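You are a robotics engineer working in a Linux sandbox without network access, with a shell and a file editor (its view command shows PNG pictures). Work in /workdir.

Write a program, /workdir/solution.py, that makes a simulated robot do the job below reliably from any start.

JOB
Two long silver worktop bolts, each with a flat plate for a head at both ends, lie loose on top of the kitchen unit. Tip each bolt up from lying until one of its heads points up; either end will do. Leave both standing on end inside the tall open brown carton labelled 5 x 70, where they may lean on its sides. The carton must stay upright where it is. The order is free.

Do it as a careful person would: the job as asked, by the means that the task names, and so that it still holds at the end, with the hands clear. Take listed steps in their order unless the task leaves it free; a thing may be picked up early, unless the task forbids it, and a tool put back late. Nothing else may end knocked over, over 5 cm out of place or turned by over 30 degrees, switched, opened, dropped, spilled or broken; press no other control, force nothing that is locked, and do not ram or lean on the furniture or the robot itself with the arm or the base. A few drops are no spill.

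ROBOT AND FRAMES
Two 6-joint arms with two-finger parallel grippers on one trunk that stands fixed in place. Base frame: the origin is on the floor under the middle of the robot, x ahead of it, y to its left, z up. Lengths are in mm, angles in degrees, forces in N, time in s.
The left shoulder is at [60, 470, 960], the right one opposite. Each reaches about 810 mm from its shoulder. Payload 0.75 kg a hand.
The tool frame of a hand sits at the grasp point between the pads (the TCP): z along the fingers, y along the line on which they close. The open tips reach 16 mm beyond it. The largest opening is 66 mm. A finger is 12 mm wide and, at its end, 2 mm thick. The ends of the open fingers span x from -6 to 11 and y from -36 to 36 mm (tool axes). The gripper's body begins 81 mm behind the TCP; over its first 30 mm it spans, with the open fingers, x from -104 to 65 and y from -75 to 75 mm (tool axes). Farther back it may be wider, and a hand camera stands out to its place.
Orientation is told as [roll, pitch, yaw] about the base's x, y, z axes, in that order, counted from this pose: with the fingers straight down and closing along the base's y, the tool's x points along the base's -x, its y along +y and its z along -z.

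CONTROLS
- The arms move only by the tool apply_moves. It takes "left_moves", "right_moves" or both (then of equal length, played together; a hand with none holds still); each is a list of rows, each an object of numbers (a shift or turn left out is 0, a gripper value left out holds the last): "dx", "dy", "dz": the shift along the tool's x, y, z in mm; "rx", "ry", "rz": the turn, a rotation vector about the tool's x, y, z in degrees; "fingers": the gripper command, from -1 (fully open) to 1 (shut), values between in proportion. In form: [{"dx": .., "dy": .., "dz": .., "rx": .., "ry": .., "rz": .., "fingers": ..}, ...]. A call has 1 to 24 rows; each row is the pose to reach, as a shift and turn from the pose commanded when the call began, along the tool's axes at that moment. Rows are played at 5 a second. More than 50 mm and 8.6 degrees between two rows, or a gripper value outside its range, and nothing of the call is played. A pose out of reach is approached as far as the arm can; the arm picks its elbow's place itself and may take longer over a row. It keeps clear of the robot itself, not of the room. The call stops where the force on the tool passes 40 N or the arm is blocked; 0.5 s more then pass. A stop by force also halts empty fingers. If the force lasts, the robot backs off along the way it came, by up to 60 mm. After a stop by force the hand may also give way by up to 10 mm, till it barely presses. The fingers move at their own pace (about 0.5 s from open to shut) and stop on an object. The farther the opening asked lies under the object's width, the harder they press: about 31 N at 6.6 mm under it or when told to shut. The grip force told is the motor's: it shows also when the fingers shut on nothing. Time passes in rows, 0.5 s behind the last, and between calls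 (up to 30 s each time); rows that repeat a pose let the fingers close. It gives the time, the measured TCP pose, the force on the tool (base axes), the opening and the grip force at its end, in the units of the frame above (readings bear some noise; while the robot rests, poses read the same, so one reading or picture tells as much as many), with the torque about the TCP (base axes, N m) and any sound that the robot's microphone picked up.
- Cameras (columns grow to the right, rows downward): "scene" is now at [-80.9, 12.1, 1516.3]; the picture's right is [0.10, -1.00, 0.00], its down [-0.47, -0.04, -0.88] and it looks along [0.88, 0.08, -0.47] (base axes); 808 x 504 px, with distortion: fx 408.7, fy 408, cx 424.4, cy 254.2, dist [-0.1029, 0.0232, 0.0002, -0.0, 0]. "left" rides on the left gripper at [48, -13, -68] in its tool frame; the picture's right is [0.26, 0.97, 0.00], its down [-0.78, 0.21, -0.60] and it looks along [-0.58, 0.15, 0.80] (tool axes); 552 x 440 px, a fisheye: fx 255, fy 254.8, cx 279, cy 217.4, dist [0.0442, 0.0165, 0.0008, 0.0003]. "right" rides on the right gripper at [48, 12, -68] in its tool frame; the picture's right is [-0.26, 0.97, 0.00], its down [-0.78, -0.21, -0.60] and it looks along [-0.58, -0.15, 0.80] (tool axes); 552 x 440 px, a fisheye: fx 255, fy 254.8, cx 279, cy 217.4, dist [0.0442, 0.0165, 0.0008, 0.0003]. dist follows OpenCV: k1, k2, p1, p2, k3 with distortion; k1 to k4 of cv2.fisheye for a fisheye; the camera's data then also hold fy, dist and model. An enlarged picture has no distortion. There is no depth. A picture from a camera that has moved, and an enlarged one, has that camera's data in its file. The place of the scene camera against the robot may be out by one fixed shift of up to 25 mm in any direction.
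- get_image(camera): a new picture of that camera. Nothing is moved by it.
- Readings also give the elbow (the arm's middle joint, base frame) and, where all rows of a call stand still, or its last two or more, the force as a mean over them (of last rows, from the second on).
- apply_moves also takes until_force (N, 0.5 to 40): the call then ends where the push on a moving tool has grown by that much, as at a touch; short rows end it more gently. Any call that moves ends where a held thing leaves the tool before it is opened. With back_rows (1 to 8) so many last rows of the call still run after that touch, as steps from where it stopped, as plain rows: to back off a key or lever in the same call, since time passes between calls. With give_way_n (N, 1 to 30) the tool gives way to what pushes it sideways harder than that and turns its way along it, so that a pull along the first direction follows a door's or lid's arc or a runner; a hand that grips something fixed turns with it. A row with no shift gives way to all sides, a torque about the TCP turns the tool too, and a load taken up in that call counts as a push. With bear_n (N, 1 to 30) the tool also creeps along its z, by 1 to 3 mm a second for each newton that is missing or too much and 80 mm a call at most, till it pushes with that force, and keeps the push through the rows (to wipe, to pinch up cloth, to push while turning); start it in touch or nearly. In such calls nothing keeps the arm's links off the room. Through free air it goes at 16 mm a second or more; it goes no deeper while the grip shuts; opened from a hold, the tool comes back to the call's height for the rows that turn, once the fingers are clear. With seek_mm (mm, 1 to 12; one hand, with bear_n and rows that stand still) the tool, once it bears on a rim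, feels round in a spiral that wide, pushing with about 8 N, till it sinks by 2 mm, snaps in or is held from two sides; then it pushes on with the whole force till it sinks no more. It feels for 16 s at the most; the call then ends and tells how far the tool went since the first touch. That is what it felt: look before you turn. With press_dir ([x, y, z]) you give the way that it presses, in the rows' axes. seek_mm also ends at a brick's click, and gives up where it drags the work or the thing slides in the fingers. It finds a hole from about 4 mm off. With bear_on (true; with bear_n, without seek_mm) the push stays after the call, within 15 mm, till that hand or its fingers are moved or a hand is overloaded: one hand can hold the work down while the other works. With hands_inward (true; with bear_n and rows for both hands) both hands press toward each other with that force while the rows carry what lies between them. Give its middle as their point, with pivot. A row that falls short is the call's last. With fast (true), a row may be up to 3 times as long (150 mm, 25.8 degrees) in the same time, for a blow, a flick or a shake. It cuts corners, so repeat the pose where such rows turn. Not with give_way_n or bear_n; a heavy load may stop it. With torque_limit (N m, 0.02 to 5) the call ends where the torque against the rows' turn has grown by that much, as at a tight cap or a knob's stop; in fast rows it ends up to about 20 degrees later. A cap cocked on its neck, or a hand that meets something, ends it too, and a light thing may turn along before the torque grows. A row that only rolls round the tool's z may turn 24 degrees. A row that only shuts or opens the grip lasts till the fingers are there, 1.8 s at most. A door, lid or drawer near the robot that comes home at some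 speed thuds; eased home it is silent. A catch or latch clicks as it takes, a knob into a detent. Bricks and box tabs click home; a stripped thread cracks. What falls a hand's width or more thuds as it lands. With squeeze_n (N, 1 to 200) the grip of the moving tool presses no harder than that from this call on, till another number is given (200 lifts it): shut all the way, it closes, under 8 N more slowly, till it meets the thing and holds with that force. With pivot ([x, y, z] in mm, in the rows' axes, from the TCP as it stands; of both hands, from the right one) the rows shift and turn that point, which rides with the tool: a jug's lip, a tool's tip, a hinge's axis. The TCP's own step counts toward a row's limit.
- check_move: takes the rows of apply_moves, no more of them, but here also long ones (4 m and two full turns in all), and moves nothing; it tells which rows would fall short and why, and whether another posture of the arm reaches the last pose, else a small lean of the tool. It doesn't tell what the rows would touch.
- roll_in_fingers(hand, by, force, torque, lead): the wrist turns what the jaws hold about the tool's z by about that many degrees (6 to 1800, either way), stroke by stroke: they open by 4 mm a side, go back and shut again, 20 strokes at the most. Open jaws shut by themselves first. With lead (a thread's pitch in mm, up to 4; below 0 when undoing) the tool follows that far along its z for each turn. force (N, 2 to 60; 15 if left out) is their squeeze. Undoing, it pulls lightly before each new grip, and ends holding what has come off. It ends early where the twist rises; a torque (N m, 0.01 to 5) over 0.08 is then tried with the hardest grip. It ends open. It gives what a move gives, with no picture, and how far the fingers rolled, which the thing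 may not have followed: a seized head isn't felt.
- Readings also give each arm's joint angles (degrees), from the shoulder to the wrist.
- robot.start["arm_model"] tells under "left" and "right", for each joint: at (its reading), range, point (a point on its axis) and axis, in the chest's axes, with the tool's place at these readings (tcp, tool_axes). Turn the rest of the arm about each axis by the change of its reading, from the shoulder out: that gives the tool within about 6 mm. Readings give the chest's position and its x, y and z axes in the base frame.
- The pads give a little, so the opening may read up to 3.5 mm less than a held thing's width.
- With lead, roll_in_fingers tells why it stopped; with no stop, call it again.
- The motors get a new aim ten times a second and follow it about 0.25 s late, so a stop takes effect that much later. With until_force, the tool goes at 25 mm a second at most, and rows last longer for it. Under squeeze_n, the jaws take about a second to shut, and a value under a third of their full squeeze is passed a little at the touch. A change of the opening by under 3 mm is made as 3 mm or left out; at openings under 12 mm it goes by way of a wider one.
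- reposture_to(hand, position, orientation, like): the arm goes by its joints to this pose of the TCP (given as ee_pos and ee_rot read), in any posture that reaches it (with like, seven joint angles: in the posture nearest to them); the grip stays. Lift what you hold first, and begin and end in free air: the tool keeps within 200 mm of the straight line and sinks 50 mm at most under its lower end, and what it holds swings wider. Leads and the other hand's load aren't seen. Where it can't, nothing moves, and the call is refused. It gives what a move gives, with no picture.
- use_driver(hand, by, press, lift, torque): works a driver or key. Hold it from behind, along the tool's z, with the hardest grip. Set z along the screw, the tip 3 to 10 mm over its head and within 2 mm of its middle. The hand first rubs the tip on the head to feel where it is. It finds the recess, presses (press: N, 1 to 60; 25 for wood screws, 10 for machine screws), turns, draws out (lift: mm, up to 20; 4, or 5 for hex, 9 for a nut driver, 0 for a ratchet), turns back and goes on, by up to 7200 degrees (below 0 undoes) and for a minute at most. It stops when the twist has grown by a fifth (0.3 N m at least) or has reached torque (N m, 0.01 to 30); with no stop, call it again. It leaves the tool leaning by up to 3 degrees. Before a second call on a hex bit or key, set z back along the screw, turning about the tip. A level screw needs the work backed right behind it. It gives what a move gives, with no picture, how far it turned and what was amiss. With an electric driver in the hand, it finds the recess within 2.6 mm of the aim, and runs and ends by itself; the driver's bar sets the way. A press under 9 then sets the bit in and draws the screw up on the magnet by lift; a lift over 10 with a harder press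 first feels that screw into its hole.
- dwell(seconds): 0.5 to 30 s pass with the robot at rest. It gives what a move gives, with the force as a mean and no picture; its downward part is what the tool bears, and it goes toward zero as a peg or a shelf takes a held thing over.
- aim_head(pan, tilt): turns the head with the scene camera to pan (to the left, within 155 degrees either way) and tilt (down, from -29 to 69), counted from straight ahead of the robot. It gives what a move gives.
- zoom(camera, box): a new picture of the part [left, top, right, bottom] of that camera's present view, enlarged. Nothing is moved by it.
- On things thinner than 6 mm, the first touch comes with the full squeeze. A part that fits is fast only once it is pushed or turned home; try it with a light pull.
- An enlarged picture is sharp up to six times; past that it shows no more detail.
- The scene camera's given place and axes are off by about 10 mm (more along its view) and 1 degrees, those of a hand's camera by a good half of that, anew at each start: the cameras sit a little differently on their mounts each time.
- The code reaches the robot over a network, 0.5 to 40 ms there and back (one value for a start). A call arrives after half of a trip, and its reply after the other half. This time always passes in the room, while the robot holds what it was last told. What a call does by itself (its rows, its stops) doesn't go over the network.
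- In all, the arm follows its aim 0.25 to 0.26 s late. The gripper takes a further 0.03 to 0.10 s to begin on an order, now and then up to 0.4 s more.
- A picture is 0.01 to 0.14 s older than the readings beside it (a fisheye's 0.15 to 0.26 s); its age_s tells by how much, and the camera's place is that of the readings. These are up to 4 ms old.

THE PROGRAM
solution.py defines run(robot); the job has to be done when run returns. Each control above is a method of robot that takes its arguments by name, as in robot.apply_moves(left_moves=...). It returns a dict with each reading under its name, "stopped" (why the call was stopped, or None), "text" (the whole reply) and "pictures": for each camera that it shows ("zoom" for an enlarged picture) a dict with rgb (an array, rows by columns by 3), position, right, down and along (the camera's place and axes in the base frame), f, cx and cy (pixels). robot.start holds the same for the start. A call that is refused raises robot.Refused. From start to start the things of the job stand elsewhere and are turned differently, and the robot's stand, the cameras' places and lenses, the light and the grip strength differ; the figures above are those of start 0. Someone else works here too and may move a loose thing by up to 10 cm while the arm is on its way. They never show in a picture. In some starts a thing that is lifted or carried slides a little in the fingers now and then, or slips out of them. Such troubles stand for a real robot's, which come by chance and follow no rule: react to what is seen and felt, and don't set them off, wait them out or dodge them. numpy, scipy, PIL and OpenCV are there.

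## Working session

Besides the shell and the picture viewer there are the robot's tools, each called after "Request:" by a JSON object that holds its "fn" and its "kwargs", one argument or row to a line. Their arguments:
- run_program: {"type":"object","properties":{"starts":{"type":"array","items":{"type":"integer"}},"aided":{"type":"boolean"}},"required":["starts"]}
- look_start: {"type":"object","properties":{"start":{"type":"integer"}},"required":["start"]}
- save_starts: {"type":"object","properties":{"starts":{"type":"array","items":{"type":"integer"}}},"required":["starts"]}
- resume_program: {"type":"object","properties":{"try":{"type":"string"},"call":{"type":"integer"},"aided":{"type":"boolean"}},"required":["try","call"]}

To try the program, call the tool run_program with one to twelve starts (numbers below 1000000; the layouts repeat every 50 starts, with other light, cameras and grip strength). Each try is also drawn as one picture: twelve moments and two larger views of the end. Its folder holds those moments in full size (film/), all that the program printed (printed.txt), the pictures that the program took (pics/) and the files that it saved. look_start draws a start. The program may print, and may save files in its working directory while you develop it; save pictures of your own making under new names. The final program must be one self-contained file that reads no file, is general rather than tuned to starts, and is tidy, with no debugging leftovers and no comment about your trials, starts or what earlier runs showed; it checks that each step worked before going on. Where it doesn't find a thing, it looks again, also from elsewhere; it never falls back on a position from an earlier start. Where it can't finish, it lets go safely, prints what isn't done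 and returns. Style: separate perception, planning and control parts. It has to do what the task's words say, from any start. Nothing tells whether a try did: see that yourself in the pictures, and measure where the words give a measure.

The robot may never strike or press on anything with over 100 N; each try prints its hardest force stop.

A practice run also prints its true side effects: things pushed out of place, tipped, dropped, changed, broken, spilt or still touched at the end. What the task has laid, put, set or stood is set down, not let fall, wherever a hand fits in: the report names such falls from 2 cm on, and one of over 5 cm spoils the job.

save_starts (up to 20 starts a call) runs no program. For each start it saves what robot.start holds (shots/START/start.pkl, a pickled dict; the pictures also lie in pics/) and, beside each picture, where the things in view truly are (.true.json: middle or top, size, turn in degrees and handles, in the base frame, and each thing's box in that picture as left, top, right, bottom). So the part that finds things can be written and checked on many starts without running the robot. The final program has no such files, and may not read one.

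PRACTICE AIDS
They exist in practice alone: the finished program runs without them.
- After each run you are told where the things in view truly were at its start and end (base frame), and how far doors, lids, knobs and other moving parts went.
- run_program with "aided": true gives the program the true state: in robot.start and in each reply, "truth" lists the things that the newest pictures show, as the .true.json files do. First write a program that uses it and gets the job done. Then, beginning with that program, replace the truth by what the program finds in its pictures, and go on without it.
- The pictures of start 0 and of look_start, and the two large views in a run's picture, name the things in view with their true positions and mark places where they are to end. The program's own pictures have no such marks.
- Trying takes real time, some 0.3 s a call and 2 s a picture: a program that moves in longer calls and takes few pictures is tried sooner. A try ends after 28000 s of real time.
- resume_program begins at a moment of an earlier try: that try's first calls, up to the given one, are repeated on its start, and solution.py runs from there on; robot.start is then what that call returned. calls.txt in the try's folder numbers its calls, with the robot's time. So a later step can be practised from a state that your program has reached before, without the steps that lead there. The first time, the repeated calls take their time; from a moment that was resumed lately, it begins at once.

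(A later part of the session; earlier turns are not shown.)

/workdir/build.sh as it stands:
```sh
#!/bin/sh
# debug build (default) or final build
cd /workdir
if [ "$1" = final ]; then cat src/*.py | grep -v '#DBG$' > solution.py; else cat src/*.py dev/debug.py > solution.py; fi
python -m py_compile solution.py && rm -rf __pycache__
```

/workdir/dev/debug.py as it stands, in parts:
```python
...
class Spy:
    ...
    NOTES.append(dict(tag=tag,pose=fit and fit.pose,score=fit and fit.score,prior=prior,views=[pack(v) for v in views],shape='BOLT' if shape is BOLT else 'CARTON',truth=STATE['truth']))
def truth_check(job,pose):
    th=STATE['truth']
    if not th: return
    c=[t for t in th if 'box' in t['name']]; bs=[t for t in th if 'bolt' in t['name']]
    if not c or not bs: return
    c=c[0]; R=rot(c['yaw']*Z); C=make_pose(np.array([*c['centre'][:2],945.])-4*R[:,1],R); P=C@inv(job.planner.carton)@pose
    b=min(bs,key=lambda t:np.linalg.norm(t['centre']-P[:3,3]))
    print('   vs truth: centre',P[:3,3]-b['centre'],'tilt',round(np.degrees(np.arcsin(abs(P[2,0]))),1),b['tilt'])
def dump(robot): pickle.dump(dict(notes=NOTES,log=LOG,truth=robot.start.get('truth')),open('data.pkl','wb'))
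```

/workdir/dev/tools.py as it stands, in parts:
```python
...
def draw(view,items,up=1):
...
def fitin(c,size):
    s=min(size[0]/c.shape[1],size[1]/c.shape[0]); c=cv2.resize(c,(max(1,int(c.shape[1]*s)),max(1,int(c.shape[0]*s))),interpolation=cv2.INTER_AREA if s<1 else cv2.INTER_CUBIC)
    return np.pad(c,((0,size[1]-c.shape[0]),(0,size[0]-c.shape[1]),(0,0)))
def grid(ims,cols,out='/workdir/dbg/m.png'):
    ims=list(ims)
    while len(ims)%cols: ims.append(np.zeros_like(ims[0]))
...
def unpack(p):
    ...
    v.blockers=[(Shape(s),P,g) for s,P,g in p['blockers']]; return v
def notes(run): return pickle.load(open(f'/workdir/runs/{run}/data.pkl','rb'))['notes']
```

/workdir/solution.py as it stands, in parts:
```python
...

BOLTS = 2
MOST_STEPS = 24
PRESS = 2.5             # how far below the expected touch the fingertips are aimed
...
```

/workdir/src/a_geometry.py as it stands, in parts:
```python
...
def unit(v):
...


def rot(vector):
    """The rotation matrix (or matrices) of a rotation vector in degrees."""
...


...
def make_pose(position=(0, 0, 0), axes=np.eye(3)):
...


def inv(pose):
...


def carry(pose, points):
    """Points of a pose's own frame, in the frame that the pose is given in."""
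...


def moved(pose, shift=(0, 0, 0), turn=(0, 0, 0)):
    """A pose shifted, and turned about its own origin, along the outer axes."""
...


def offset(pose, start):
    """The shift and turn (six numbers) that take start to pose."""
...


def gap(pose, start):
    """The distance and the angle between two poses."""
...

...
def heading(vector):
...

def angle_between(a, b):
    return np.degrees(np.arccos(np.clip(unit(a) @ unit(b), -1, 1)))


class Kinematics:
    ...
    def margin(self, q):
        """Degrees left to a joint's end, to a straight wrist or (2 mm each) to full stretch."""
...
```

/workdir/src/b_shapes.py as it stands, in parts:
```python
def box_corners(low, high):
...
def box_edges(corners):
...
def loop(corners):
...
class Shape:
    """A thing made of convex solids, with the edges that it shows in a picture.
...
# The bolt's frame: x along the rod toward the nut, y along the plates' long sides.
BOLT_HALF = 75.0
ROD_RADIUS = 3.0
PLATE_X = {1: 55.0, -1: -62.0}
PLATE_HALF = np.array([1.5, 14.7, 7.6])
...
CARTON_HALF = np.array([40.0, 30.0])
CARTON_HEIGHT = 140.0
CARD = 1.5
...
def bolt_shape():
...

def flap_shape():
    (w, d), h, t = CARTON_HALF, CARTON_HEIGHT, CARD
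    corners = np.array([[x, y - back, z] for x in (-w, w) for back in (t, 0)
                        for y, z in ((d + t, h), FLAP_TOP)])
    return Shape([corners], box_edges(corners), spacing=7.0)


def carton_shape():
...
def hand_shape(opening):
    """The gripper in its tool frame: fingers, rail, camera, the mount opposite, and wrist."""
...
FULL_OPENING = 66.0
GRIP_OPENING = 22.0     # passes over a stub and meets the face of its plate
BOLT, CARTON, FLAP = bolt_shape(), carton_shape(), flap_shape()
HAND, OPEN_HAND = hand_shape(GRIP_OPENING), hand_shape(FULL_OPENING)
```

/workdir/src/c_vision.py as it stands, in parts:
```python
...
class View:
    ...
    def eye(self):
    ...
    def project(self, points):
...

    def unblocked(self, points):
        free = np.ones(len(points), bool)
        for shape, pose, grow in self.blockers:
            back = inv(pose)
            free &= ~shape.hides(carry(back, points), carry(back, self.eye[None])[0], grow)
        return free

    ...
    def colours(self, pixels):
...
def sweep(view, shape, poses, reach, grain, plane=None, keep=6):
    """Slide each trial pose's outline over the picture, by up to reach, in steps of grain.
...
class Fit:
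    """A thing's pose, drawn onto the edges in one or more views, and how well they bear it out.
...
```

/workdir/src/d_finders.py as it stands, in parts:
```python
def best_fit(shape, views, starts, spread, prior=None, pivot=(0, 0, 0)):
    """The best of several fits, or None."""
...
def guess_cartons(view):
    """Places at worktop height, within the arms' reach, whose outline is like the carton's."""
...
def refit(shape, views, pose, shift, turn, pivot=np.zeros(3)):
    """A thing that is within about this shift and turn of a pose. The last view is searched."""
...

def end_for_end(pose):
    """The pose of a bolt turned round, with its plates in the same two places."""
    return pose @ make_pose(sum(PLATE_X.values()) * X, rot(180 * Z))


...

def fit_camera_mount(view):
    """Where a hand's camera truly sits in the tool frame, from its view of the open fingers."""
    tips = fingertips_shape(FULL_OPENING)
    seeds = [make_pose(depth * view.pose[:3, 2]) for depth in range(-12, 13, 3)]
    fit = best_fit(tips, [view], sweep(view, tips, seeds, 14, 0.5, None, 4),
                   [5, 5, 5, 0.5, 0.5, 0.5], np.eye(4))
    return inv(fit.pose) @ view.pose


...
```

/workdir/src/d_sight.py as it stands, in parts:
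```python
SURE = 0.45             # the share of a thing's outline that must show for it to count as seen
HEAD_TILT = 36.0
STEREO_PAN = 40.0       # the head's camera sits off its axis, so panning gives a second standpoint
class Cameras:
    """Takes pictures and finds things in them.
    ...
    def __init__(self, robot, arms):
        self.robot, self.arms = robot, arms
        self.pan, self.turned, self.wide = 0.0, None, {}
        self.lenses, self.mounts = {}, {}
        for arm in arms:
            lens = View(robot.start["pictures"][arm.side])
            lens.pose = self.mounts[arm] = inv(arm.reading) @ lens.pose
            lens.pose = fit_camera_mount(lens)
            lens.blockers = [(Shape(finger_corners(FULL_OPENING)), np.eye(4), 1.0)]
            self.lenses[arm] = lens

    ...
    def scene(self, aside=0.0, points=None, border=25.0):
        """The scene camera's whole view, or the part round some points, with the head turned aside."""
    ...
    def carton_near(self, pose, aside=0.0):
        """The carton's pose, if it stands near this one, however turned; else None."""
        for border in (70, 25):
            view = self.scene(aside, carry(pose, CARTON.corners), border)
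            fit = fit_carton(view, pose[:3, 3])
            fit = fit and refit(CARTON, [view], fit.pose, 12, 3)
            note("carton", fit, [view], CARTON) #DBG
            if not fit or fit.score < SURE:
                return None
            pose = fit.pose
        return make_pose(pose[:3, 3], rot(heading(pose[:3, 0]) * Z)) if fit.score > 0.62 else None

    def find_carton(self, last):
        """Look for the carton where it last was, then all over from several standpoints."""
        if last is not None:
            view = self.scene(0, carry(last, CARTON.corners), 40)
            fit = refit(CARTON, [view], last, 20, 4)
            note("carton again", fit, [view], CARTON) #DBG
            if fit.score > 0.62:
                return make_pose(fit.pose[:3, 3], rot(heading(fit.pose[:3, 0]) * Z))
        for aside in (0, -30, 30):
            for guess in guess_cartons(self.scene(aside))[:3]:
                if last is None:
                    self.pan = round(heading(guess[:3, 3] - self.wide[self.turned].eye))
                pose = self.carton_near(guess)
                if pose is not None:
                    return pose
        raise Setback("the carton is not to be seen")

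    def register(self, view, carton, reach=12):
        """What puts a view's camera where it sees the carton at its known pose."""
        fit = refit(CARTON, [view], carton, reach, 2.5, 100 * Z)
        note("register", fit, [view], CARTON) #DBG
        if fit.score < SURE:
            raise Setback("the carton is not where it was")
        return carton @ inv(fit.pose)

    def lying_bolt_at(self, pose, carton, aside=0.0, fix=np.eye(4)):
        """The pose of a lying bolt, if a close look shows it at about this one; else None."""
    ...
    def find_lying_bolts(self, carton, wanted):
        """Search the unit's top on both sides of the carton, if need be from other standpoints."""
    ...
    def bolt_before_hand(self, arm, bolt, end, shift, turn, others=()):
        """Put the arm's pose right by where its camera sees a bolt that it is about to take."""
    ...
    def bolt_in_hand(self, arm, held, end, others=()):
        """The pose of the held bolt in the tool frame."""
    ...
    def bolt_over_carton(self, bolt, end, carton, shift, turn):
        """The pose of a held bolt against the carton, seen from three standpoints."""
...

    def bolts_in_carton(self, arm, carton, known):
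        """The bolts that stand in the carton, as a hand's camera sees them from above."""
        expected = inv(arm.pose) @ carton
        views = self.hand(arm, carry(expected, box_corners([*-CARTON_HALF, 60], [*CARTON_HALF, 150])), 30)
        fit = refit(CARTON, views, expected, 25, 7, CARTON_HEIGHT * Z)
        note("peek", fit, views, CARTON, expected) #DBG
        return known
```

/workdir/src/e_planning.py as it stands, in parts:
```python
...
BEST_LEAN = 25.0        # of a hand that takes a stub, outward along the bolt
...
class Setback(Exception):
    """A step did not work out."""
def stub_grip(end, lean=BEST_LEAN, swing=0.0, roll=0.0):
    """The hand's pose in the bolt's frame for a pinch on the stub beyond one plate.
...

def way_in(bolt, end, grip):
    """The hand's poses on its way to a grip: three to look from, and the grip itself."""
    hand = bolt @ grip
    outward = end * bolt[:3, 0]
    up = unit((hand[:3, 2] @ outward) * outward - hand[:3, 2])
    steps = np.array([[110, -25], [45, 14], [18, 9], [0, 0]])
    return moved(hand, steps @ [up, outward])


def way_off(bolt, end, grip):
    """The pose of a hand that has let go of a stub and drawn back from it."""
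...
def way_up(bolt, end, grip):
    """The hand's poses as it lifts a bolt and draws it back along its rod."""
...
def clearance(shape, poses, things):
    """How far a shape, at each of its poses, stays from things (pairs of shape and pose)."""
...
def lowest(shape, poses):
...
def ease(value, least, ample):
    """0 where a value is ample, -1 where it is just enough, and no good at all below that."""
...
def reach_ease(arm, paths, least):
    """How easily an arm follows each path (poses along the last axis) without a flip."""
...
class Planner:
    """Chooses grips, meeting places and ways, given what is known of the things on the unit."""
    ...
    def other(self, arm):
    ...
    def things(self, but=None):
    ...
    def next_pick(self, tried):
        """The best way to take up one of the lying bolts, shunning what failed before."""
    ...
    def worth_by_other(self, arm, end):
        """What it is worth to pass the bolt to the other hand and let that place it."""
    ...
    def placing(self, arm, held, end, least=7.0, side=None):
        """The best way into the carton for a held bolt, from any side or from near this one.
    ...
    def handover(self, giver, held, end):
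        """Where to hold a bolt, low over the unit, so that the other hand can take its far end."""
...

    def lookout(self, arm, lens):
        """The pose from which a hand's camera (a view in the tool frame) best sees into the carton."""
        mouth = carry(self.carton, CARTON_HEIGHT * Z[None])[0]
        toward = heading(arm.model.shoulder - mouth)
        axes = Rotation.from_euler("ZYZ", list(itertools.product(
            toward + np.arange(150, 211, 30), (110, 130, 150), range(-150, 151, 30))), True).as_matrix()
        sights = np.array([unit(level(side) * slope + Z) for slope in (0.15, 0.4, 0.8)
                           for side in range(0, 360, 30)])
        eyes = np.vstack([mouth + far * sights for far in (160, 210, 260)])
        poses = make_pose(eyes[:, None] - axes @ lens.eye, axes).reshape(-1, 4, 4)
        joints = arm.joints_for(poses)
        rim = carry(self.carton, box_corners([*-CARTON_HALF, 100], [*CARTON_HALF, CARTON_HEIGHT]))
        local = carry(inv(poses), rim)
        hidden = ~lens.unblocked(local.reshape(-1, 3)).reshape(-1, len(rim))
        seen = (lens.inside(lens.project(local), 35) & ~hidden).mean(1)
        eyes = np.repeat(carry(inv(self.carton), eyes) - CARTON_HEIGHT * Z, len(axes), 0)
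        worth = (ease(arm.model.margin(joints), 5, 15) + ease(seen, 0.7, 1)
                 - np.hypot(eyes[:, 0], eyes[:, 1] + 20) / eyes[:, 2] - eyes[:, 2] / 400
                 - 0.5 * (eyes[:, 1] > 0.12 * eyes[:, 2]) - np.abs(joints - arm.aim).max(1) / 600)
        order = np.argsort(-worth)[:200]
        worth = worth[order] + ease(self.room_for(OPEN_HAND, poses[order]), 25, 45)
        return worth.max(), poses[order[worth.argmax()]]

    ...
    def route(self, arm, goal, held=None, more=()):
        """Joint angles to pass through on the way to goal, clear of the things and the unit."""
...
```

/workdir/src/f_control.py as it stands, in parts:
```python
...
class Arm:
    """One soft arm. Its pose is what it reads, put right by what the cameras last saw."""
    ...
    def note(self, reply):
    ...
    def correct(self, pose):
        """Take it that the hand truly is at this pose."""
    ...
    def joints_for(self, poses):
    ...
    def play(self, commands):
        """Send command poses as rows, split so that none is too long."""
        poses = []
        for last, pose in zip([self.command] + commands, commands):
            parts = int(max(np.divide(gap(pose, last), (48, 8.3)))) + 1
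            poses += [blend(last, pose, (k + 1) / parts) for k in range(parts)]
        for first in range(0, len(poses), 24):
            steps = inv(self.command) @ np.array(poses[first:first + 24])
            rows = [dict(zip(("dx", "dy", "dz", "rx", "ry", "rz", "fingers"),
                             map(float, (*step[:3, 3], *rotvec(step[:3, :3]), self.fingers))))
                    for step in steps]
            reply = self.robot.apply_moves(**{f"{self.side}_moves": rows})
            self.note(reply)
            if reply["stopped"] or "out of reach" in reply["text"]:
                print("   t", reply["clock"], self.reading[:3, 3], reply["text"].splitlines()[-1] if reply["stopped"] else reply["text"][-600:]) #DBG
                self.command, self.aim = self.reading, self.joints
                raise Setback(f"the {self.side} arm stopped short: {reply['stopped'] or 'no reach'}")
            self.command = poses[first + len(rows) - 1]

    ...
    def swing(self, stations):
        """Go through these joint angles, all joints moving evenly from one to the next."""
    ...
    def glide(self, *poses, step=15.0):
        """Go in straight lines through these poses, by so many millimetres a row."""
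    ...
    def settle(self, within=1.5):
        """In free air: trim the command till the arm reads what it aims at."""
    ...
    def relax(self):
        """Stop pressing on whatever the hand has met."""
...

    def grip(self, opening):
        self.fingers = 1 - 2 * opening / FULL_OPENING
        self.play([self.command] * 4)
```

View /workdir/dbg/m.png

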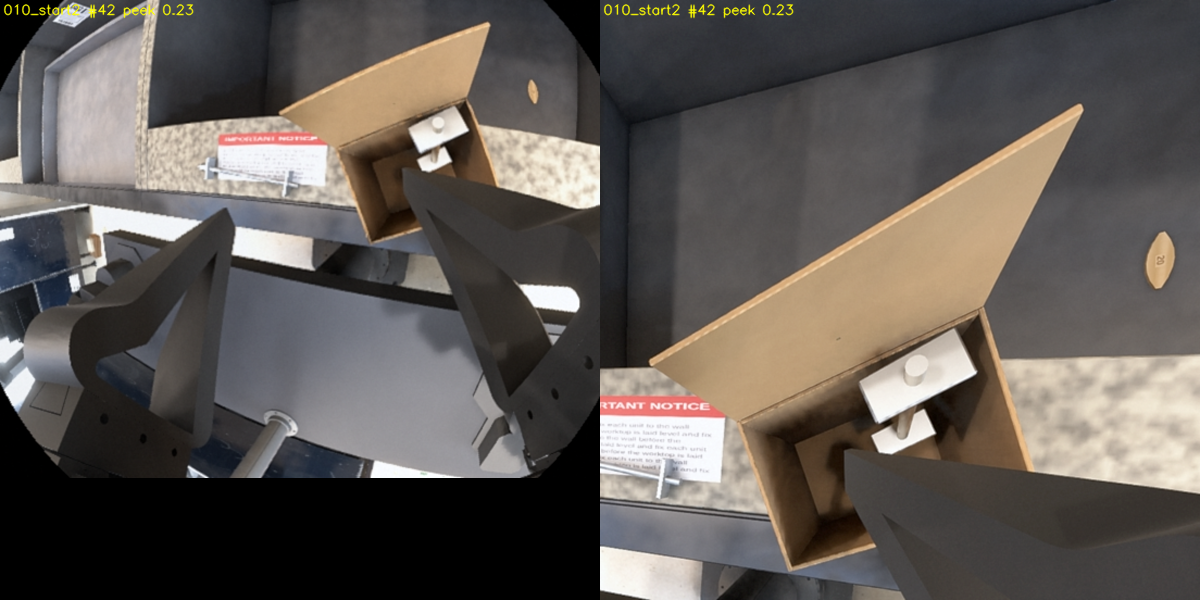

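```bash
cd /workdir
python - <<'E'
import re
p='src/b_shapes.py'; s=open(p).read()
s=s.replace('''def flap_shape():''','''def plate_shape():
    corners = box_corners(-PLATE_HALF, PLATE_HALF)
    return Shape([corners], box_edges(corners), spacing=1.5)


def flap_shape():''')
s=s.replace("BOLT, CARTON, FLAP = bolt_shape(), carton_shape(), flap_shape()","BOLT, PLATE, CARTON, FLAP = bolt_shape(), plate_shape(), carton_shape(), flap_shape()")
open(p,'w').write(s)
p='src/d_finders.py'; s=open(p).read()
s=s.replace('''def fit_camera_mount(view):''','''def fit_standing_bolt(view, carton):
    """The best fit of a bolt on end in the carton: first its upper plate, then its foot."""
    seeds = [carton @ make_pose(height * Z, rot(spin * Z) @ rot(-90 * Y))
             for height in (122, 130, 138) for spin in range(0, 180, 6)]
    plates = [Fit(PLATE, [view], pose, [3, 3, 5, 8, 8, 4])
              for pose in sweep(view, PLATE, seeds, CARTON_HALF[0], 0.7, Z, 10)]
    feet = carry(carton, np.array(list(itertools.product(range(-30, 31, 5), range(-20, 21, 5), [0]))))
    fits = []
    for plate in sorted(plates, key=lambda fit: -fit.support)[:3]:
        top, across = plate.pose[:3, 3], plate.pose[:3, 1]
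        ups = unit(top - feet)
        thirds = unit(np.cross(ups, across))
        tops = make_pose(top, np.stack([ups, np.cross(thirds, ups), thirds], -1))
        for end, turn in ((1, 0), (-1, 180)):
            seeds = tops @ make_pose(-abs(PLATE_X[end]) * X, rot(turn * Z))
            fits.append(best_fit(BOLT, [view], sweep(view, BOLT, seeds, 1, 0.7, Z, 3),
                                 [2, 2, 3, 3, 3, 3], pivot=PLATE_X[end] * X))
    return max(filter(None, fits), key=lambda fit: fit.support, default=None)


def fit_camera_mount(view):''')
open(p,'w').write(s)
E
cat > dev/t13.py <<'E'
from tools import *
x=notes('010_start2')[42]; views=[unpack(p) for p in x['views']]
for sh in (25,45,60):
    t=time.time(); fit=refit(CARTON,views,x['prior'],sh,7,CARTON_HEIGHT*Z); print(sh,fit.score,fit.count,offset(fit.pose,x['prior']),time.time()-t)
v=views[-1]; back=inv(fit.pose); v.pose=back@v.pose; v.blockers=[(s,back@p,g) for s,p,g in v.blockers]+[(CARTON,np.eye(4),0.5)]
it=[]
for k in range(2):
    t=time.time(); f=fit_standing_bolt(v,np.eye(4)); print(f.score,f.count,f.support,f.pose[:3,3],f.pose[:3,0],time.time()-t)
    it.append(draw(v,[(BOLT,f.pose)])); v.blockers.append((BOLT,f.pose,1.5))
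grid([fitin(i,(600,600)) for i in it],2)
E
cd dev; python t13.py
```

```text
25 0.2189372226461478 166 [-19.63  15.75 -39.32   0.08  -1.32  -0.3 ] 1.0541744232177734
45 0.2556279713361898 165 [-34.41  11.93 -22.21   1.43   0.93   0.75] 1.9912903308868408
60 0.23193007665508591 155 [-61.19  12.37  -3.15   0.36  -0.1    3.79] 3.612847328186035
0.49219740788172356 68 17.797251519915765 [-18.01  20.9   76.46] [-0.06 -0.12 -0.99] 1.047091007232666
0.2835716938532481 85 1.1035427374580085 [-32.61  -4.81  80.54] [-0.03 -0.19 -0.98] 1.0436224937438965
```

```bash
cd /workdir/dev; cat > t13b.py <<'E'
from tools import *
x=notes('010_start2')[42]; views=[unpack(p) for p in x['views']]
fit=refit(CARTON,views,x['prior'],45,7,CARTON_HEIGHT*Z)
print(carry(inv(x['prior']),views[0].eye[None]))
grid([fitin(draw(views[-1],[(CARTON,p)]),(600,600)) for p in (x['prior'],fit.pose)],2)
E
python t13b.py
```

```text
[[  1.82 -24.43 299.79]]
```

View /workdir/dbg/m.png

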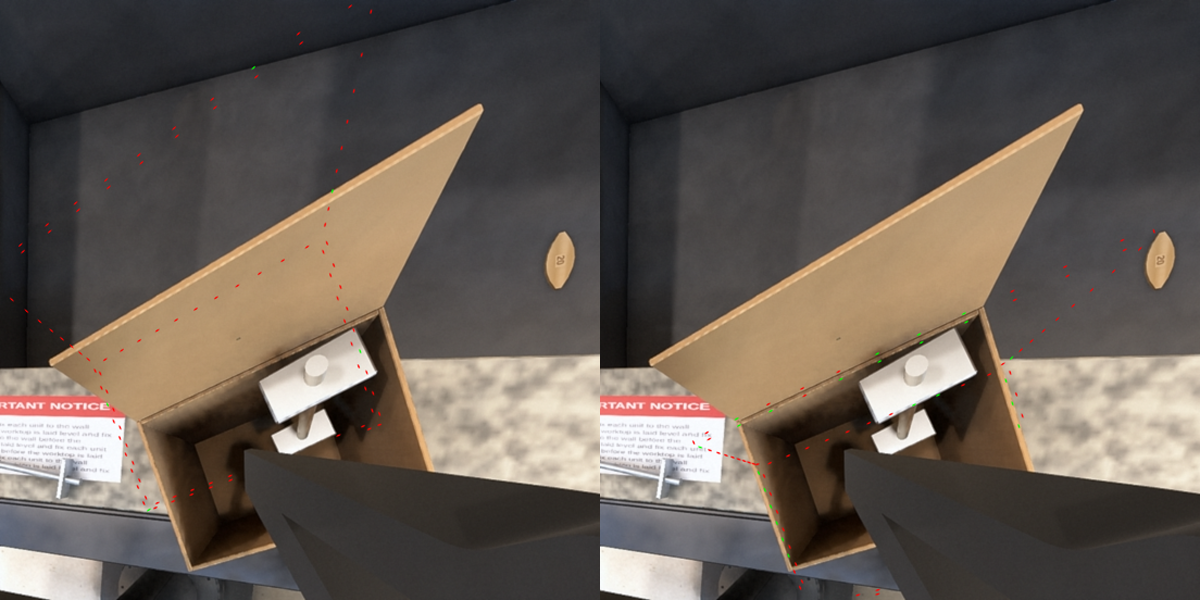

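```bash
cd /workdir; python - <<'E'
p='src/b_shapes.py'; s=open(p).read()
s=s.replace('''def flap_shape():''','''def mouth_shape():
    """The carton's rim, in a frame of its own at the middle of the mouth."""
    rims = [np.array([[-w, -d, 0], [w, -d, 0], [w, d, 0], [-w, d, 0]])
            for w, d in (CARTON_HALF, CARTON_HALF - CARD)]
    return Shape([np.vstack([rims[0], rims[0] - 0.1 * Z])], loop(rims[0]) + loop(rims[1]))


def flap_shape():''')
s=s.replace("BOLT, PLATE, CARTON, FLAP = bolt_shape(), plate_shape(), carton_shape(), flap_shape()","BOLT, PLATE = bolt_shape(), plate_shape()\nCARTON, MOUTH, FLAP = carton_shape(), mouth_shape(), flap_shape()")
open(p,'w').write(s)
p='src/d_finders.py'; s=open(p).read()
s=s.replace('''def end_for_end(pose):''','''def fit_carton_from_above(views, pose):
    """The carton from close above, where its flat rim is easier to find than the whole of it."""
    rise = CARTON_HEIGHT * Z
    seeds = [pose @ make_pose(rise + depth * Z, rot(yaw * Z))
             for depth in range(-30, 31, 5) for yaw in range(-8, 9, 2)]
    fits = [refit(CARTON, views, mouth @ make_pose(-rise), 5, 6, rise)
            for mouth in sweep(views[-1], MOUTH, seeds, 45, 1.0, pose[:3, 2], 4)]
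    return max(fits, key=lambda fit: fit.support, default=None)


def end_for_end(pose):''')
open(p,'w').write(s)
E
cd dev; python - <<'E'
s=open('t13.py').read()
s=s.replace("for sh in (25,45,60):","for sh in (25,):").replace("refit(CARTON,views,x['prior'],sh,7,CARTON_HEIGHT*Z)","fit_carton_from_above(views,x['prior'])").replace("draw(v,[(BOLT,f.pose)])","draw(v,[(BOLT,f.pose),(CARTON,np.eye(4))])")
open('t13.py','w').write(s)
E
python t13.py
```

```text
25 0.847429493288629 178 [-25.41  13.41 -19.1   -1.15  -2.08   0.24] 1.208012580871582
0.7515886171189617 113 58.4630328570979 [19.79 13.34 77.4 ] [ 0.03 -0.09 -1.  ] 0.9310405254364014
0.5517691562679468 57 19.85878291212182 [-23.55   5.63  63.44] [-0.11  0.08 -0.99] 1.1166629791259766
```

View /workdir/dbg/m.png

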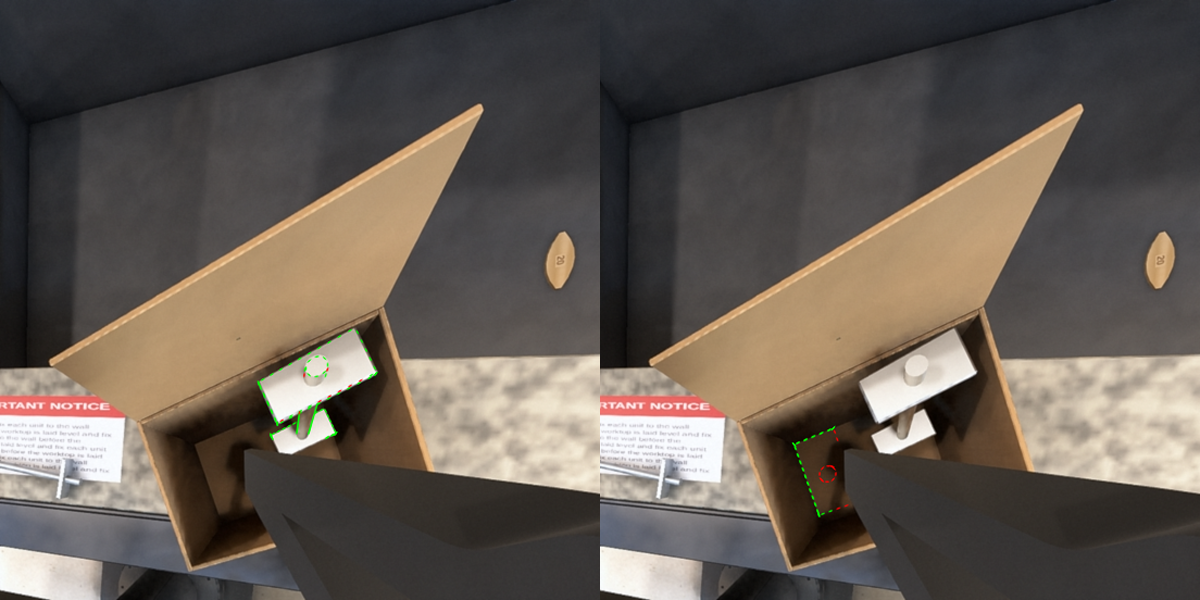

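```bash
cd /workdir; python - <<'E'
p='src/c_vision.py'; s=open(p).read()
s=s.replace('''    def unblocked(self, points):''','''    def reframe(self, pose):
        """Tell the camera and what blocks it in another frame, in which the old one has this pose."""
        self.pose = pose @ self.pose
        self.blockers = [(shape, pose @ place, grow) for shape, place, grow in self.blockers]

    def unblocked(self, points):''')
open(p,'w').write(s)

p='src/d_sight.py'; s=open(p).read()
i=s.index("    def bolts_in_carton")
s=s[:i]+'''    def bolts_in_carton(self, arm, carton):
        """The poses of the bolts that stand in the carton, as a hand's camera sees them from above."""
        inside = box_corners([*-CARTON_HALF, 60], [*CARTON_HALF, CARTON_HEIGHT + 10])
        views = self.hand(arm, carry(inv(arm.pose) @ carton, inside), 35)
        fit = fit_carton_from_above(views, inv(arm.pose) @ carton)
        note("peek", fit, views, CARTON, inv(arm.pose) @ carton) #DBG
        if not fit or fit.score < SURE:
            raise Setback("the carton is not to be seen from above")
        arm.correct(carton @ inv(fit.pose))
        view, found = views[-1], []
        view.reframe(arm.pose)
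        view.blockers.append((CARTON, carton, 0.5))
        for _ in range(BOLTS):
            fit = fit_standing_bolt(view, carton)
            note("standing", fit, [view], BOLT) #DBG
            if fit: print("    support", round(fit.support), "foot", round(lowest(BOLT, fit.pose) - carton[2, 3], 1), "face", view.colours(view.project(carry(fit.pose, np.array([[PLATE_X[1 if fit.pose[2, 0] > 0 else -1], y, 0] for y in (-10, 10)])))).mean(0)) #DBG
            if not fit or fit.support < 28 or not -8 < lowest(BOLT, fit.pose) - carton[2, 3] < 25:
                break
            truth_check(carton, fit.pose) #DBG
            found.append(fit.pose)
            view.blockers.append((BOLT, fit.pose, 1.5))
        return found
'''
open(p,'w').write(s)

p='src/b_shapes.py'; s=open(p).read()
s=s.replace('''BOLT_HALF = 75.0''','''BOLTS = 2
BOLT_HALF = 75.0''')
open(p,'w').write(s)

p='src/e_planning.py'; s=open(p).read()
s=s.replace('''    def lookout(self, arm, lens):
        """The pose from which a hand's camera (a view in the tool frame) best sees into the carton."""''','''    def laying(self, arm, held, end, places):
        """The hand's way down with a bolt, however it hangs, to where a bolt has lain; or None.

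        The bolt's free end touches first, and the hand then sinks in an arc round that end.
        """
        best = -np.inf, None
        for place, turn, along in itertools.product(places, (0, 180), (0, -20, 20)):
            bolt = make_pose(np.r_[place[:2, 3], self.table + PLATE_HALF[1]] + along * place[:3, 0],
                             rot((heading(place[:3, 0]) + turn) * Z))
            hand, outward = bolt @ stub_grip(end), end * bolt[:3, 0]
            sag = np.arcsin(np.clip(end * (hand @ held)[2, 0], 0, 1)) * np.linspace(1, 0, 6)
            arc = moved(hand, 1.8 * BOLT_HALF * np.c_[np.sin(sag), np.cos(sag) - 1] @ [Z, outward])
            path = np.vstack([moved(arc[:1], 50 * Z), arc, moved(arc[-1:], 70 * Z + 20 * outward)])
            room = min(clearance(HAND, path, self.things()).min(), clearance(BOLT, bolt, self.things()))
            worth = reach_ease(arm, path, 2) + ease(room, 10, 35) - abs(along) / 100
            if worth > best[0]:
                best = worth, path
        return best[1]

    def lookout(self, arm, lens, tried):
        """The pose from which a hand's camera (a view in the tool frame) best sees into the carton.

        Standpoints near those that were tried count for less.
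        """''')
s=s.replace('''        eyes = np.repeat(carry(inv(self.carton), eyes) - CARTON_HEIGHT * Z, len(axes), 0)
        worth = (ease(arm.model.margin(joints), 5, 15) + ease(seen, 0.7, 1)''','''        stale = sum((np.linalg.norm(eyes - eye, axis=1) < 45 for eye in tried), np.zeros(len(eyes)))
        eyes = np.repeat(carry(inv(self.carton), eyes) - CARTON_HEIGHT * Z, len(axes), 0)
        worth = (ease(arm.model.margin(joints), 5, 15) + ease(seen, 0.7, 1) - stale.repeat(len(axes))''')
open(p,'w').write(s)

p='dev/debug.py'; s=open(p).read()
s=s.replace("def truth_check(job,pose):","def truth_check(carton,pose):").replace("inv(job.planner.carton)","inv(carton)")
open(p,'w').write(s)
E
cat > src/h_job.py <<'E'


# ======================================================================================
# The job
# ======================================================================================

MOST_SETBACKS = 20
MOST_SEARCHES = 3       # for a bolt that is neither lying on the unit nor in the carton
MOST_SLIDES = 3         # of a bolt in one grip
PRESS = 2.5             # how far below the expected touch the fingertips are aimed

Hold = namedtuple("Hold", "arm end held passed slides", defaults=(False, 0))


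class Job:
    """Fetches the bolts one by one, checks every step, and starts afresh after a setback."""

    def __init__(self, robot):
        self.robot = robot
        self.arms = [Arm(robot, "left"), Arm(robot, "right")]
        self.cameras = Cameras(robot, self.arms)
        self.planner = Planner(self.arms)
        self.hold = None
        self.ways_out = {}      # for a hand in a tight place: the poses that lead out of it
        self.places = []        # where bolts have lain
        self.failed_grips = []
        self.lookouts = []
        self.searches = 0

    def run(self):
        for _ in range(MOST_SETBACKS):
            try:
                if self.work():
                    print("Both bolts stand in the carton.")
                    return
                break
            except (Setback, self.robot.Refused) as setback:
                print(f"Setback: {setback}.")
                SETBACKS.append(setback) #DBG
                if len(SETBACKS) > 9: break #DBG
        self.give_up()

    def work(self):
        """Carry on from whatever state things are in. False if a bolt is nowhere to be found."""
        self.back_out()
        if self.hold:
            self.find_carton()
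        while self.searches < MOST_SEARCHES:
            if self.hold:
                self.deliver()
                continue
            self.survey()
            if len(self.planner.standing) == BOLTS:
                return True
            if self.planner.lying:
                self.fetch()
            else:
                self.searches += 1
        return False

    def give_up(self):
        """Lay down what is held, take the hands away, and say what is left undone."""
        for step in (self.back_out, self.lay_down, self.back_out, self.go_home):
            try:
                step()
            except (Setback, self.robot.Refused) as setback:
                print(f"Setback: {setback}.")
        print(f"Not done: {len(self.planner.standing)} of {BOLTS} bolts are seen standing in the carton"
              + ("; one is still held, as there is no safe place for it." if self.hold else "."))

    def holds(self, arm):
        return self.hold is not None and self.hold.arm is arm

    def back_out(self):
        """Leave any tight place the way that was noted for it, and see what is still held."""
        if self.hold and not self.hold.arm.pinches:
            print("The bolt has slipped out of the fingers.")
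            self.hold = None
        while self.ways_out:
            arm, poses = self.ways_out.popitem()
            if not self.holds(arm) and arm.opening < GRIP_OPENING - 4:
                arm.grip(GRIP_OPENING)
            arm.glide(*poses)

    def travel(self, arm, pose=None, more=()):
        """Swing an arm to a pose, or home."""
        arm.twist = np.zeros(3)
        goal = arm.home if pose is None else arm.joints_for(pose)
        if np.abs(goal - arm.aim).max() > 1:
            arm.swing(self.planner.route(arm, goal, self.hold.held if self.holds(arm) else None, more))

    def go_home(self):
        for arm in self.arms:
            self.travel(arm)

    def find_carton(self):
        planner = self.planner
        before = planner.carton
        carton = None if before is None else self.cameras.carton_still_at(before)
        if carton is None:
            self.go_home()
            carton = self.cameras.find_carton()
        planner.standing = [carton @ inv(before) @ pose for pose in planner.standing]
        planner.carton = carton

    def survey(self):
        """Account for both bolts: on the unit or, failing that, in the carton."""
        planner = self.planner
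        self.go_home()
        self.find_carton()
        planner.lying = self.cameras.find_lying_bolts(planner.carton, BOLTS - len(planner.standing))
        if len(planner.lying) + len(planner.standing) < BOLTS:
            self.look_inside()
            self.go_home()

    def look_inside(self):
        """Count the bolts in the carton with a hand's camera."""
        planner, lenses = self.planner, self.cameras.lenses
        worth, pose, arm = max((planner.lookout(arm, lenses[arm], self.lookouts) + (arm,)
                                for arm in self.arms), key=lambda lookout: lookout[0])
        print("lookout", arm.side, round(worth, 2)) #DBG
        if worth == -np.inf:
            raise Setback("no hand can look into the carton")
        self.lookouts.append(carry(pose, lenses[arm].eye[None])[0])
        self.travel(planner.other(arm))
        arm.open_on_the_way(FULL_OPENING)
        self.travel(arm, pose)
        planner.standing = self.cameras.bolts_in_carton(arm, planner.carton)

    def fetch(self):
        """Take a lying bolt by a stub and lift it."""
        planner = self.planner
        pick = planner.next_pick(self.failed_grips)
        if pick is None:
            raise Setback("no bolt lies within reach")
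        _, arm, bolt, end, grip = pick
        print("pick", arm.side, end, round(pick.worth, 2), offset(grip, stub_grip(end))[3:]) #DBG
        self.failed_grips.append(bolt @ grip)
        self.approach(arm, bolt, end, grip, 45 if not arm.shift.any() else 22)
        if self.cameras.lying_bolt_at(bolt, planner.carton) is None:
            arm.shift = planner.other(arm).shift.copy()
            raise Setback("the bolt has been moved")
        if not planner.other(arm).shift.any():
            planner.other(arm).shift = arm.shift.copy()
        self.pinch(arm, bolt, end, grip, PRESS)
        planner.lying = [pose for pose in planner.lying if pose is not bolt]
        self.places.append(bolt)
        self.hold = Hold(arm, end, inv(arm.pose) @ bolt)
        self.ways_out.pop(arm)
        arm.glide(*way_up(bolt, end, grip), step=10)
        self.check_hold()
        self.failed_grips.pop()

    def approach(self, arm, bolt, end, grip, doubt, others=()):
        """Bring a hand to where it sees the whole bolt, and put its pose right by that."""
        arm.open_on_the_way(GRIP_OPENING)
        self.travel(arm, way_in(bolt, end, grip)[0], [(BOLT, bolt)])
        self.cameras.bolt_before_hand(arm, bolt, end, doubt, 8, others)

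    def pinch(self, arm, bolt, end, grip, press, others=()):
        """Close in on a stub, looking again at each step, and shut the fingers on it."""
        def look():
            self.cameras.bolt_before_hand(arm, bolt, end, 6, 3, others)

        far, near, close, there = way_in(bolt, end, grip)
        up = unit(np.cross(bolt[:3, 0], np.cross(-there[:3, 2], bolt[:3, 0])))
        outward = end * bolt[:3, 0]
        self.ways_out[arm] = [near, far]
        arm.glide(near)
        look()
        target = moved(there, -press * up)
        for _ in range(4):
            arm.glide(close, step=10)
            arm.settle()
            look()
            arm.glide(target, step=6)
            if press:
                arm.relax()
            else:
                arm.settle(1.0)
            look()
            miss = arm.pose[:3, 3] - there[:3, 3]
            print("pinch miss: out, up, aside", np.round([miss @ outward, miss @ up, miss @ there[:3, 1]], 1)) #DBG
            if miss @ outward < 2.5 and miss @ up < 2.5 and abs(miss @ there[:3, 1]) < 3.5:
                arm.grip(0)
                print("opening", arm.opening) #DBG
                if arm.pinches:
                    return
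                arm.grip(GRIP_OPENING)
                miss = -4 * outward
            target = moved(target, -0.6 * miss)
        raise Setback("the fingers did not get hold of the stub")

    def check_hold(self):
        """See how the bolt sits in the fingers; it is a setback if it has slid or swung."""
        arm, end, held, _, slides = self.hold
        seen = self.cameras.bolt_in_hand(arm, held, end, [(CARTON, self.planner.carton)])
        print("held", offset(inv(seen), stub_grip(end))) #DBG
        plate = make_pose(PLATE_X[end] * X)
        slid = np.greater(gap(seen @ plate, held @ plate), (5, 8)).any()
        self.hold = self.hold._replace(held=seen, slides=slides + slid)
        if slid:
            raise Setback("the bolt has slid in the fingers")

    def deliver(self):
        """Take the held bolt one stage on: into the carton, to the other hand, or back down."""
        arm, end, held, passed, slides = self.hold
        plan = self.planner.placing(arm, held, end)
        by_other = -np.inf if passed else self.planner.worth_by_other(arm, end)
        print("deliver", arm.side, round(plan.worth, 2), round(by_other, 2)) #DBG
        if slides >= MOST_SLIDES or hangs_loose(held, end) or max(plan.worth, by_other) == -np.inf:
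            self.lay_down()
        elif plan.worth < by_other:
            self.hand_over()
        else:
            self.place(plan)

    def lay_down(self):
        """Lay the held bolt back on the unit."""
        if not self.hold:
            return
        arm, end, held = self.hold[:3]
        path = self.planner.laying(arm, held, end, self.places)
        if path is None:
            raise Setback("there is no place to lay the bolt down")
        self.travel(self.planner.other(arm))
        self.travel(arm, path[0])
        arm.glide(*path[1:-1], step=10)
        self.let_go(path[-1])

    def let_go(self, away):
        arm, self.hold = self.hold.arm, None
        self.ways_out = {arm: [away]}
        arm.relax()
        self.back_out()

    def hand_over(self):
        """Pass the bolt to the other hand, which takes the stub at its free end."""
        giver, end, held = self.hold[:3]
        taker = self.planner.other(giver)
        self.travel(taker)
        worth, bolt, grip = self.planner.handover(giver, held, end)
        if worth == -np.inf:
            self.hold = self.hold._replace(passed=True)
            raise Setback("the hands find no place to meet")
        self.travel(giver, bolt @ inv(held))
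        giver.settle()
        self.check_hold()
        bolt = giver.pose @ self.hold.held
        others = [(hand_shape(giver.opening), giver.pose)]
        self.approach(taker, bolt, -end, grip, 25, others)
        self.pinch(taker, bolt, -end, grip, 0, others)
        self.hold = Hold(taker, -end, inv(taker.pose) @ bolt, passed=True)
        self.ways_out = {giver: [way_off(bolt, end, inv(held))]}
        self.back_out()
        self.travel(giver, None, [(BOLT, bolt)])
        self.check_hold()

    def gauge(self, goal, shift, turn):
        """Put the arm's pose right by the head's view; tell how far the bolt's foot is off its goal."""
        arm, end, held = self.hold[:3]
        fit = self.cameras.bolt_over_carton(arm.pose @ held, end, self.planner.carton, shift, turn)
        if fit.score < SURE - 0.1:
            raise Setback("the held bolt is not to be seen from the head")
        arm.correct(fit.pose @ inv(held))
        truth_check(self.planner.carton, fit.pose) #DBG
        miss = ((arm.pose - goal) @ held @ np.r_[-end * BOLT_HALF * X, 1])[:3]
        print("   foot miss", miss) #DBG
        return miss

    def place(self, plan):
        """Lower the held bolt into the carton, stand it on the floor and let go."""
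        arm, end = self.hold[:2]
        planner = self.planner
        self.travel(planner.other(arm))
        self.travel(arm, plan.beside)
        self.check_hold()
        self.gauge(plan.beside, 25, 8)
        plan = planner.placing(arm, self.hold.held, end, 1, plan.side)
        if plan.worth == -np.inf:
            raise Setback("the carton is out of reach after all")
        arm.glide(plan.beside)
        self.ways_out[arm] = [plan.beside]
        for _ in range(4):
            arm.glide(plan.above)
            arm.settle()
            self.check_hold()
            if np.linalg.norm(self.gauge(plan.above, 8, 2)[:2]) < 3:
                break
        self.ways_out[arm] = [plan.inside[0], plan.above, plan.beside]
        arm.glide(*plan.inside, step=7)
        self.gauge(plan.inside[-1], 8, 2)
        self.ways_out[arm].insert(0, plan.inside[1])
        arm.glide(*plan.down, step=8)
        for _ in range(2):
            if self.gauge(plan.down[-1], 6, 1)[2] < 4:
                break
            arm.glide(plan.down[-1], step=5)
        else:
            raise Setback("the bolt does not get down to the carton's floor")
        planner.standing.append(arm.pose @ self.hold.held)
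        self.let_go(plan.away)
        self.lookouts = []
        self.look_inside()


def run(robot):
    robot = Spy(robot) #DBG
    try: #DBG
        return Job(robot).run() #DBG
    finally: #DBG
        dump(robot) #DBG
    Job(robot).run()
E
python - <<'E'
p='/workdir/src/f_control.py'; s=open(p).read()
s=s.replace('''    def grip(self, opening):
        self.fingers = 1 - 2 * opening / FULL_OPENING
        self.play([self.command] * 4)''','''    def open_on_the_way(self, opening):
        self.fingers = 1 - 2 * opening / FULL_OPENING

    def grip(self, opening):
        self.open_on_the_way(opening)
        self.play([self.command] * 4)

    @property
    def pinches(self):
        """Whether the shut fingers have a rod between them."""
        return self.fingers > 0.9 and ROD_RADIUS < self.opening < 3 * ROD_RADIUS''')
s=s.replace('''print("   t", reply["clock"], self.reading[:3, 3], reply["text"].splitlines()[-1] if reply["stopped"] else reply["text"][-600:]) #DBG''','''print("   t", reply["clock"], self.reading[:3, 3], "" if reply["stopped"] else [l for l in reply["text"].splitlines() if "reach" in l]) #DBG''')
open(p,'w').write(s)
p='/workdir/src/d_sight.py'; s=open(p).read()
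i=s.index("    def find_carton(self, last):"); j=s.index("    def register(")
s=s[:i]+'''    def carton_still_at(self, pose):
        """The carton's pose, if it is within a little of this one; else None."""
        view = self.scene(0, carry(pose, CARTON.corners), 40)
        fit = refit(CARTON, [view], pose, 20, 4)
        note("carton again", fit, [view], CARTON, pose) #DBG
        return upright(fit.pose) if fit.score > CLEAR else None

    def find_carton(self):
        """Look for the carton all over, from several standpoints."""
        for aside in (0, -30, 30):
            for guess in guess_cartons(self.scene(aside))[:3]:
                if not self.anchored:
                    self.pan = round(heading(guess[:3, 3] - self.wide[self.turned].eye))
                pose = self.carton_near(guess)
                if pose is not None:
                    self.anchored = True
                    return pose
        raise Setback("the carton is not to be seen")

'''+s[j:]
s=s.replace("return make_pose(pose[:3, 3], rot(heading(pose[:3, 0]) * Z)) if fit.score > 0.62 else None","return upright(pose) if fit.score > CLEAR else None")
s=s.replace("HEAD_TILT = 36.0","CLEAR = 0.62            # and the share that rules out a look-alike of the carton\nHEAD_TILT = 36.0")
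s=s.replace("self.pan, self.turned, self.wide = 0.0, None, {}","self.pan, self.anchored = 0.0, False\n        self.turned, self.wide = None, {}")
open(p,'w').write(s)
p='/workdir/src/a_geometry.py'; s=open(p).read()
s=s.replace('''def angle_between(a, b):''','''def upright(pose):
    return make_pose(pose[:3, 3], rot(heading(pose[:3, 0]) * Z))


def angle_between(a, b):''')
open(p,'w').write(s)
p='/workdir/src/e_planning.py'; s=open(p).read()
s=s.replace('''def way_in(bolt, end, grip):''','''def hangs_loose(held, end):
    """Whether a held bolt has swung far down toward the line of the fingers."""
    return angle_between(-end * held[:3, 0], Z) < 90 - BEST_LEAN - 20


def way_in(bolt, end, grip):''')
open(p,'w').write(s)
E
./build.sh; python - <<'E'
import json,glob,numpy as np
d=[]
for k in range(30):
    f=glob.glob(f'/workdir/shots/{k}/**/*scene*.true.json',recursive=True)[0]; th=json.load(open(f)); th=th if isinstance(th,list) else th.get('things',th)
    if k==0: print([(t['name'],t['centre'],t.get('size')) for t in th])
    bs=[t for t in th if 'worktop bolt' in t['name']]; sc=[t for t in th if 'screw' in t['name'] and 'box' not in t['name']]
    for s in sc:
        for b in bs:
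            a=np.radians(b['yaw']); u=np.array([np.cos(a),np.sin(a),0]); d.append((round(min(np.linalg.norm(np.array(b['centre'])+e*70*u-s['centre']) for e in(1,-1))),k))
print(sorted(d)[:8])
E
```

```text
[('worktop bolt', [463.0, -225.0, 953.0], [150.0, 30.0, 16.0]), ('open box of five by seventy screws', [487.0, 10.0, 1047.0], [80.0, 68.0, 205.0]), ('worktop bolt', [502.0, 154.0, 953.0], [150.0, 30.0, 16.0]), ('brass screw', [470.0, -339.0, 949.0], [35.0, 8.0, 8.0])]
[(42, 15), (52, 0), (57, 23), (60, 7), (64, 9), (65, 11), (67, 5), (68, 17)]
```

```bash
cd /workdir; cat >> dev/debug.py <<'E'
import builtins
LOGF=[]
def print(*a):
    if not LOGF: LOGF.append(open('log.txt','w',buffering=1))
    builtins.print(*a,file=LOGF[0])
    if str(a[0]).startswith(('Setback','Both','Not done')): builtins.print(f"t{STATE['clock']:.0f}",str(a[0])[:110])
E
./build.sh
```

```text
(no output)
```

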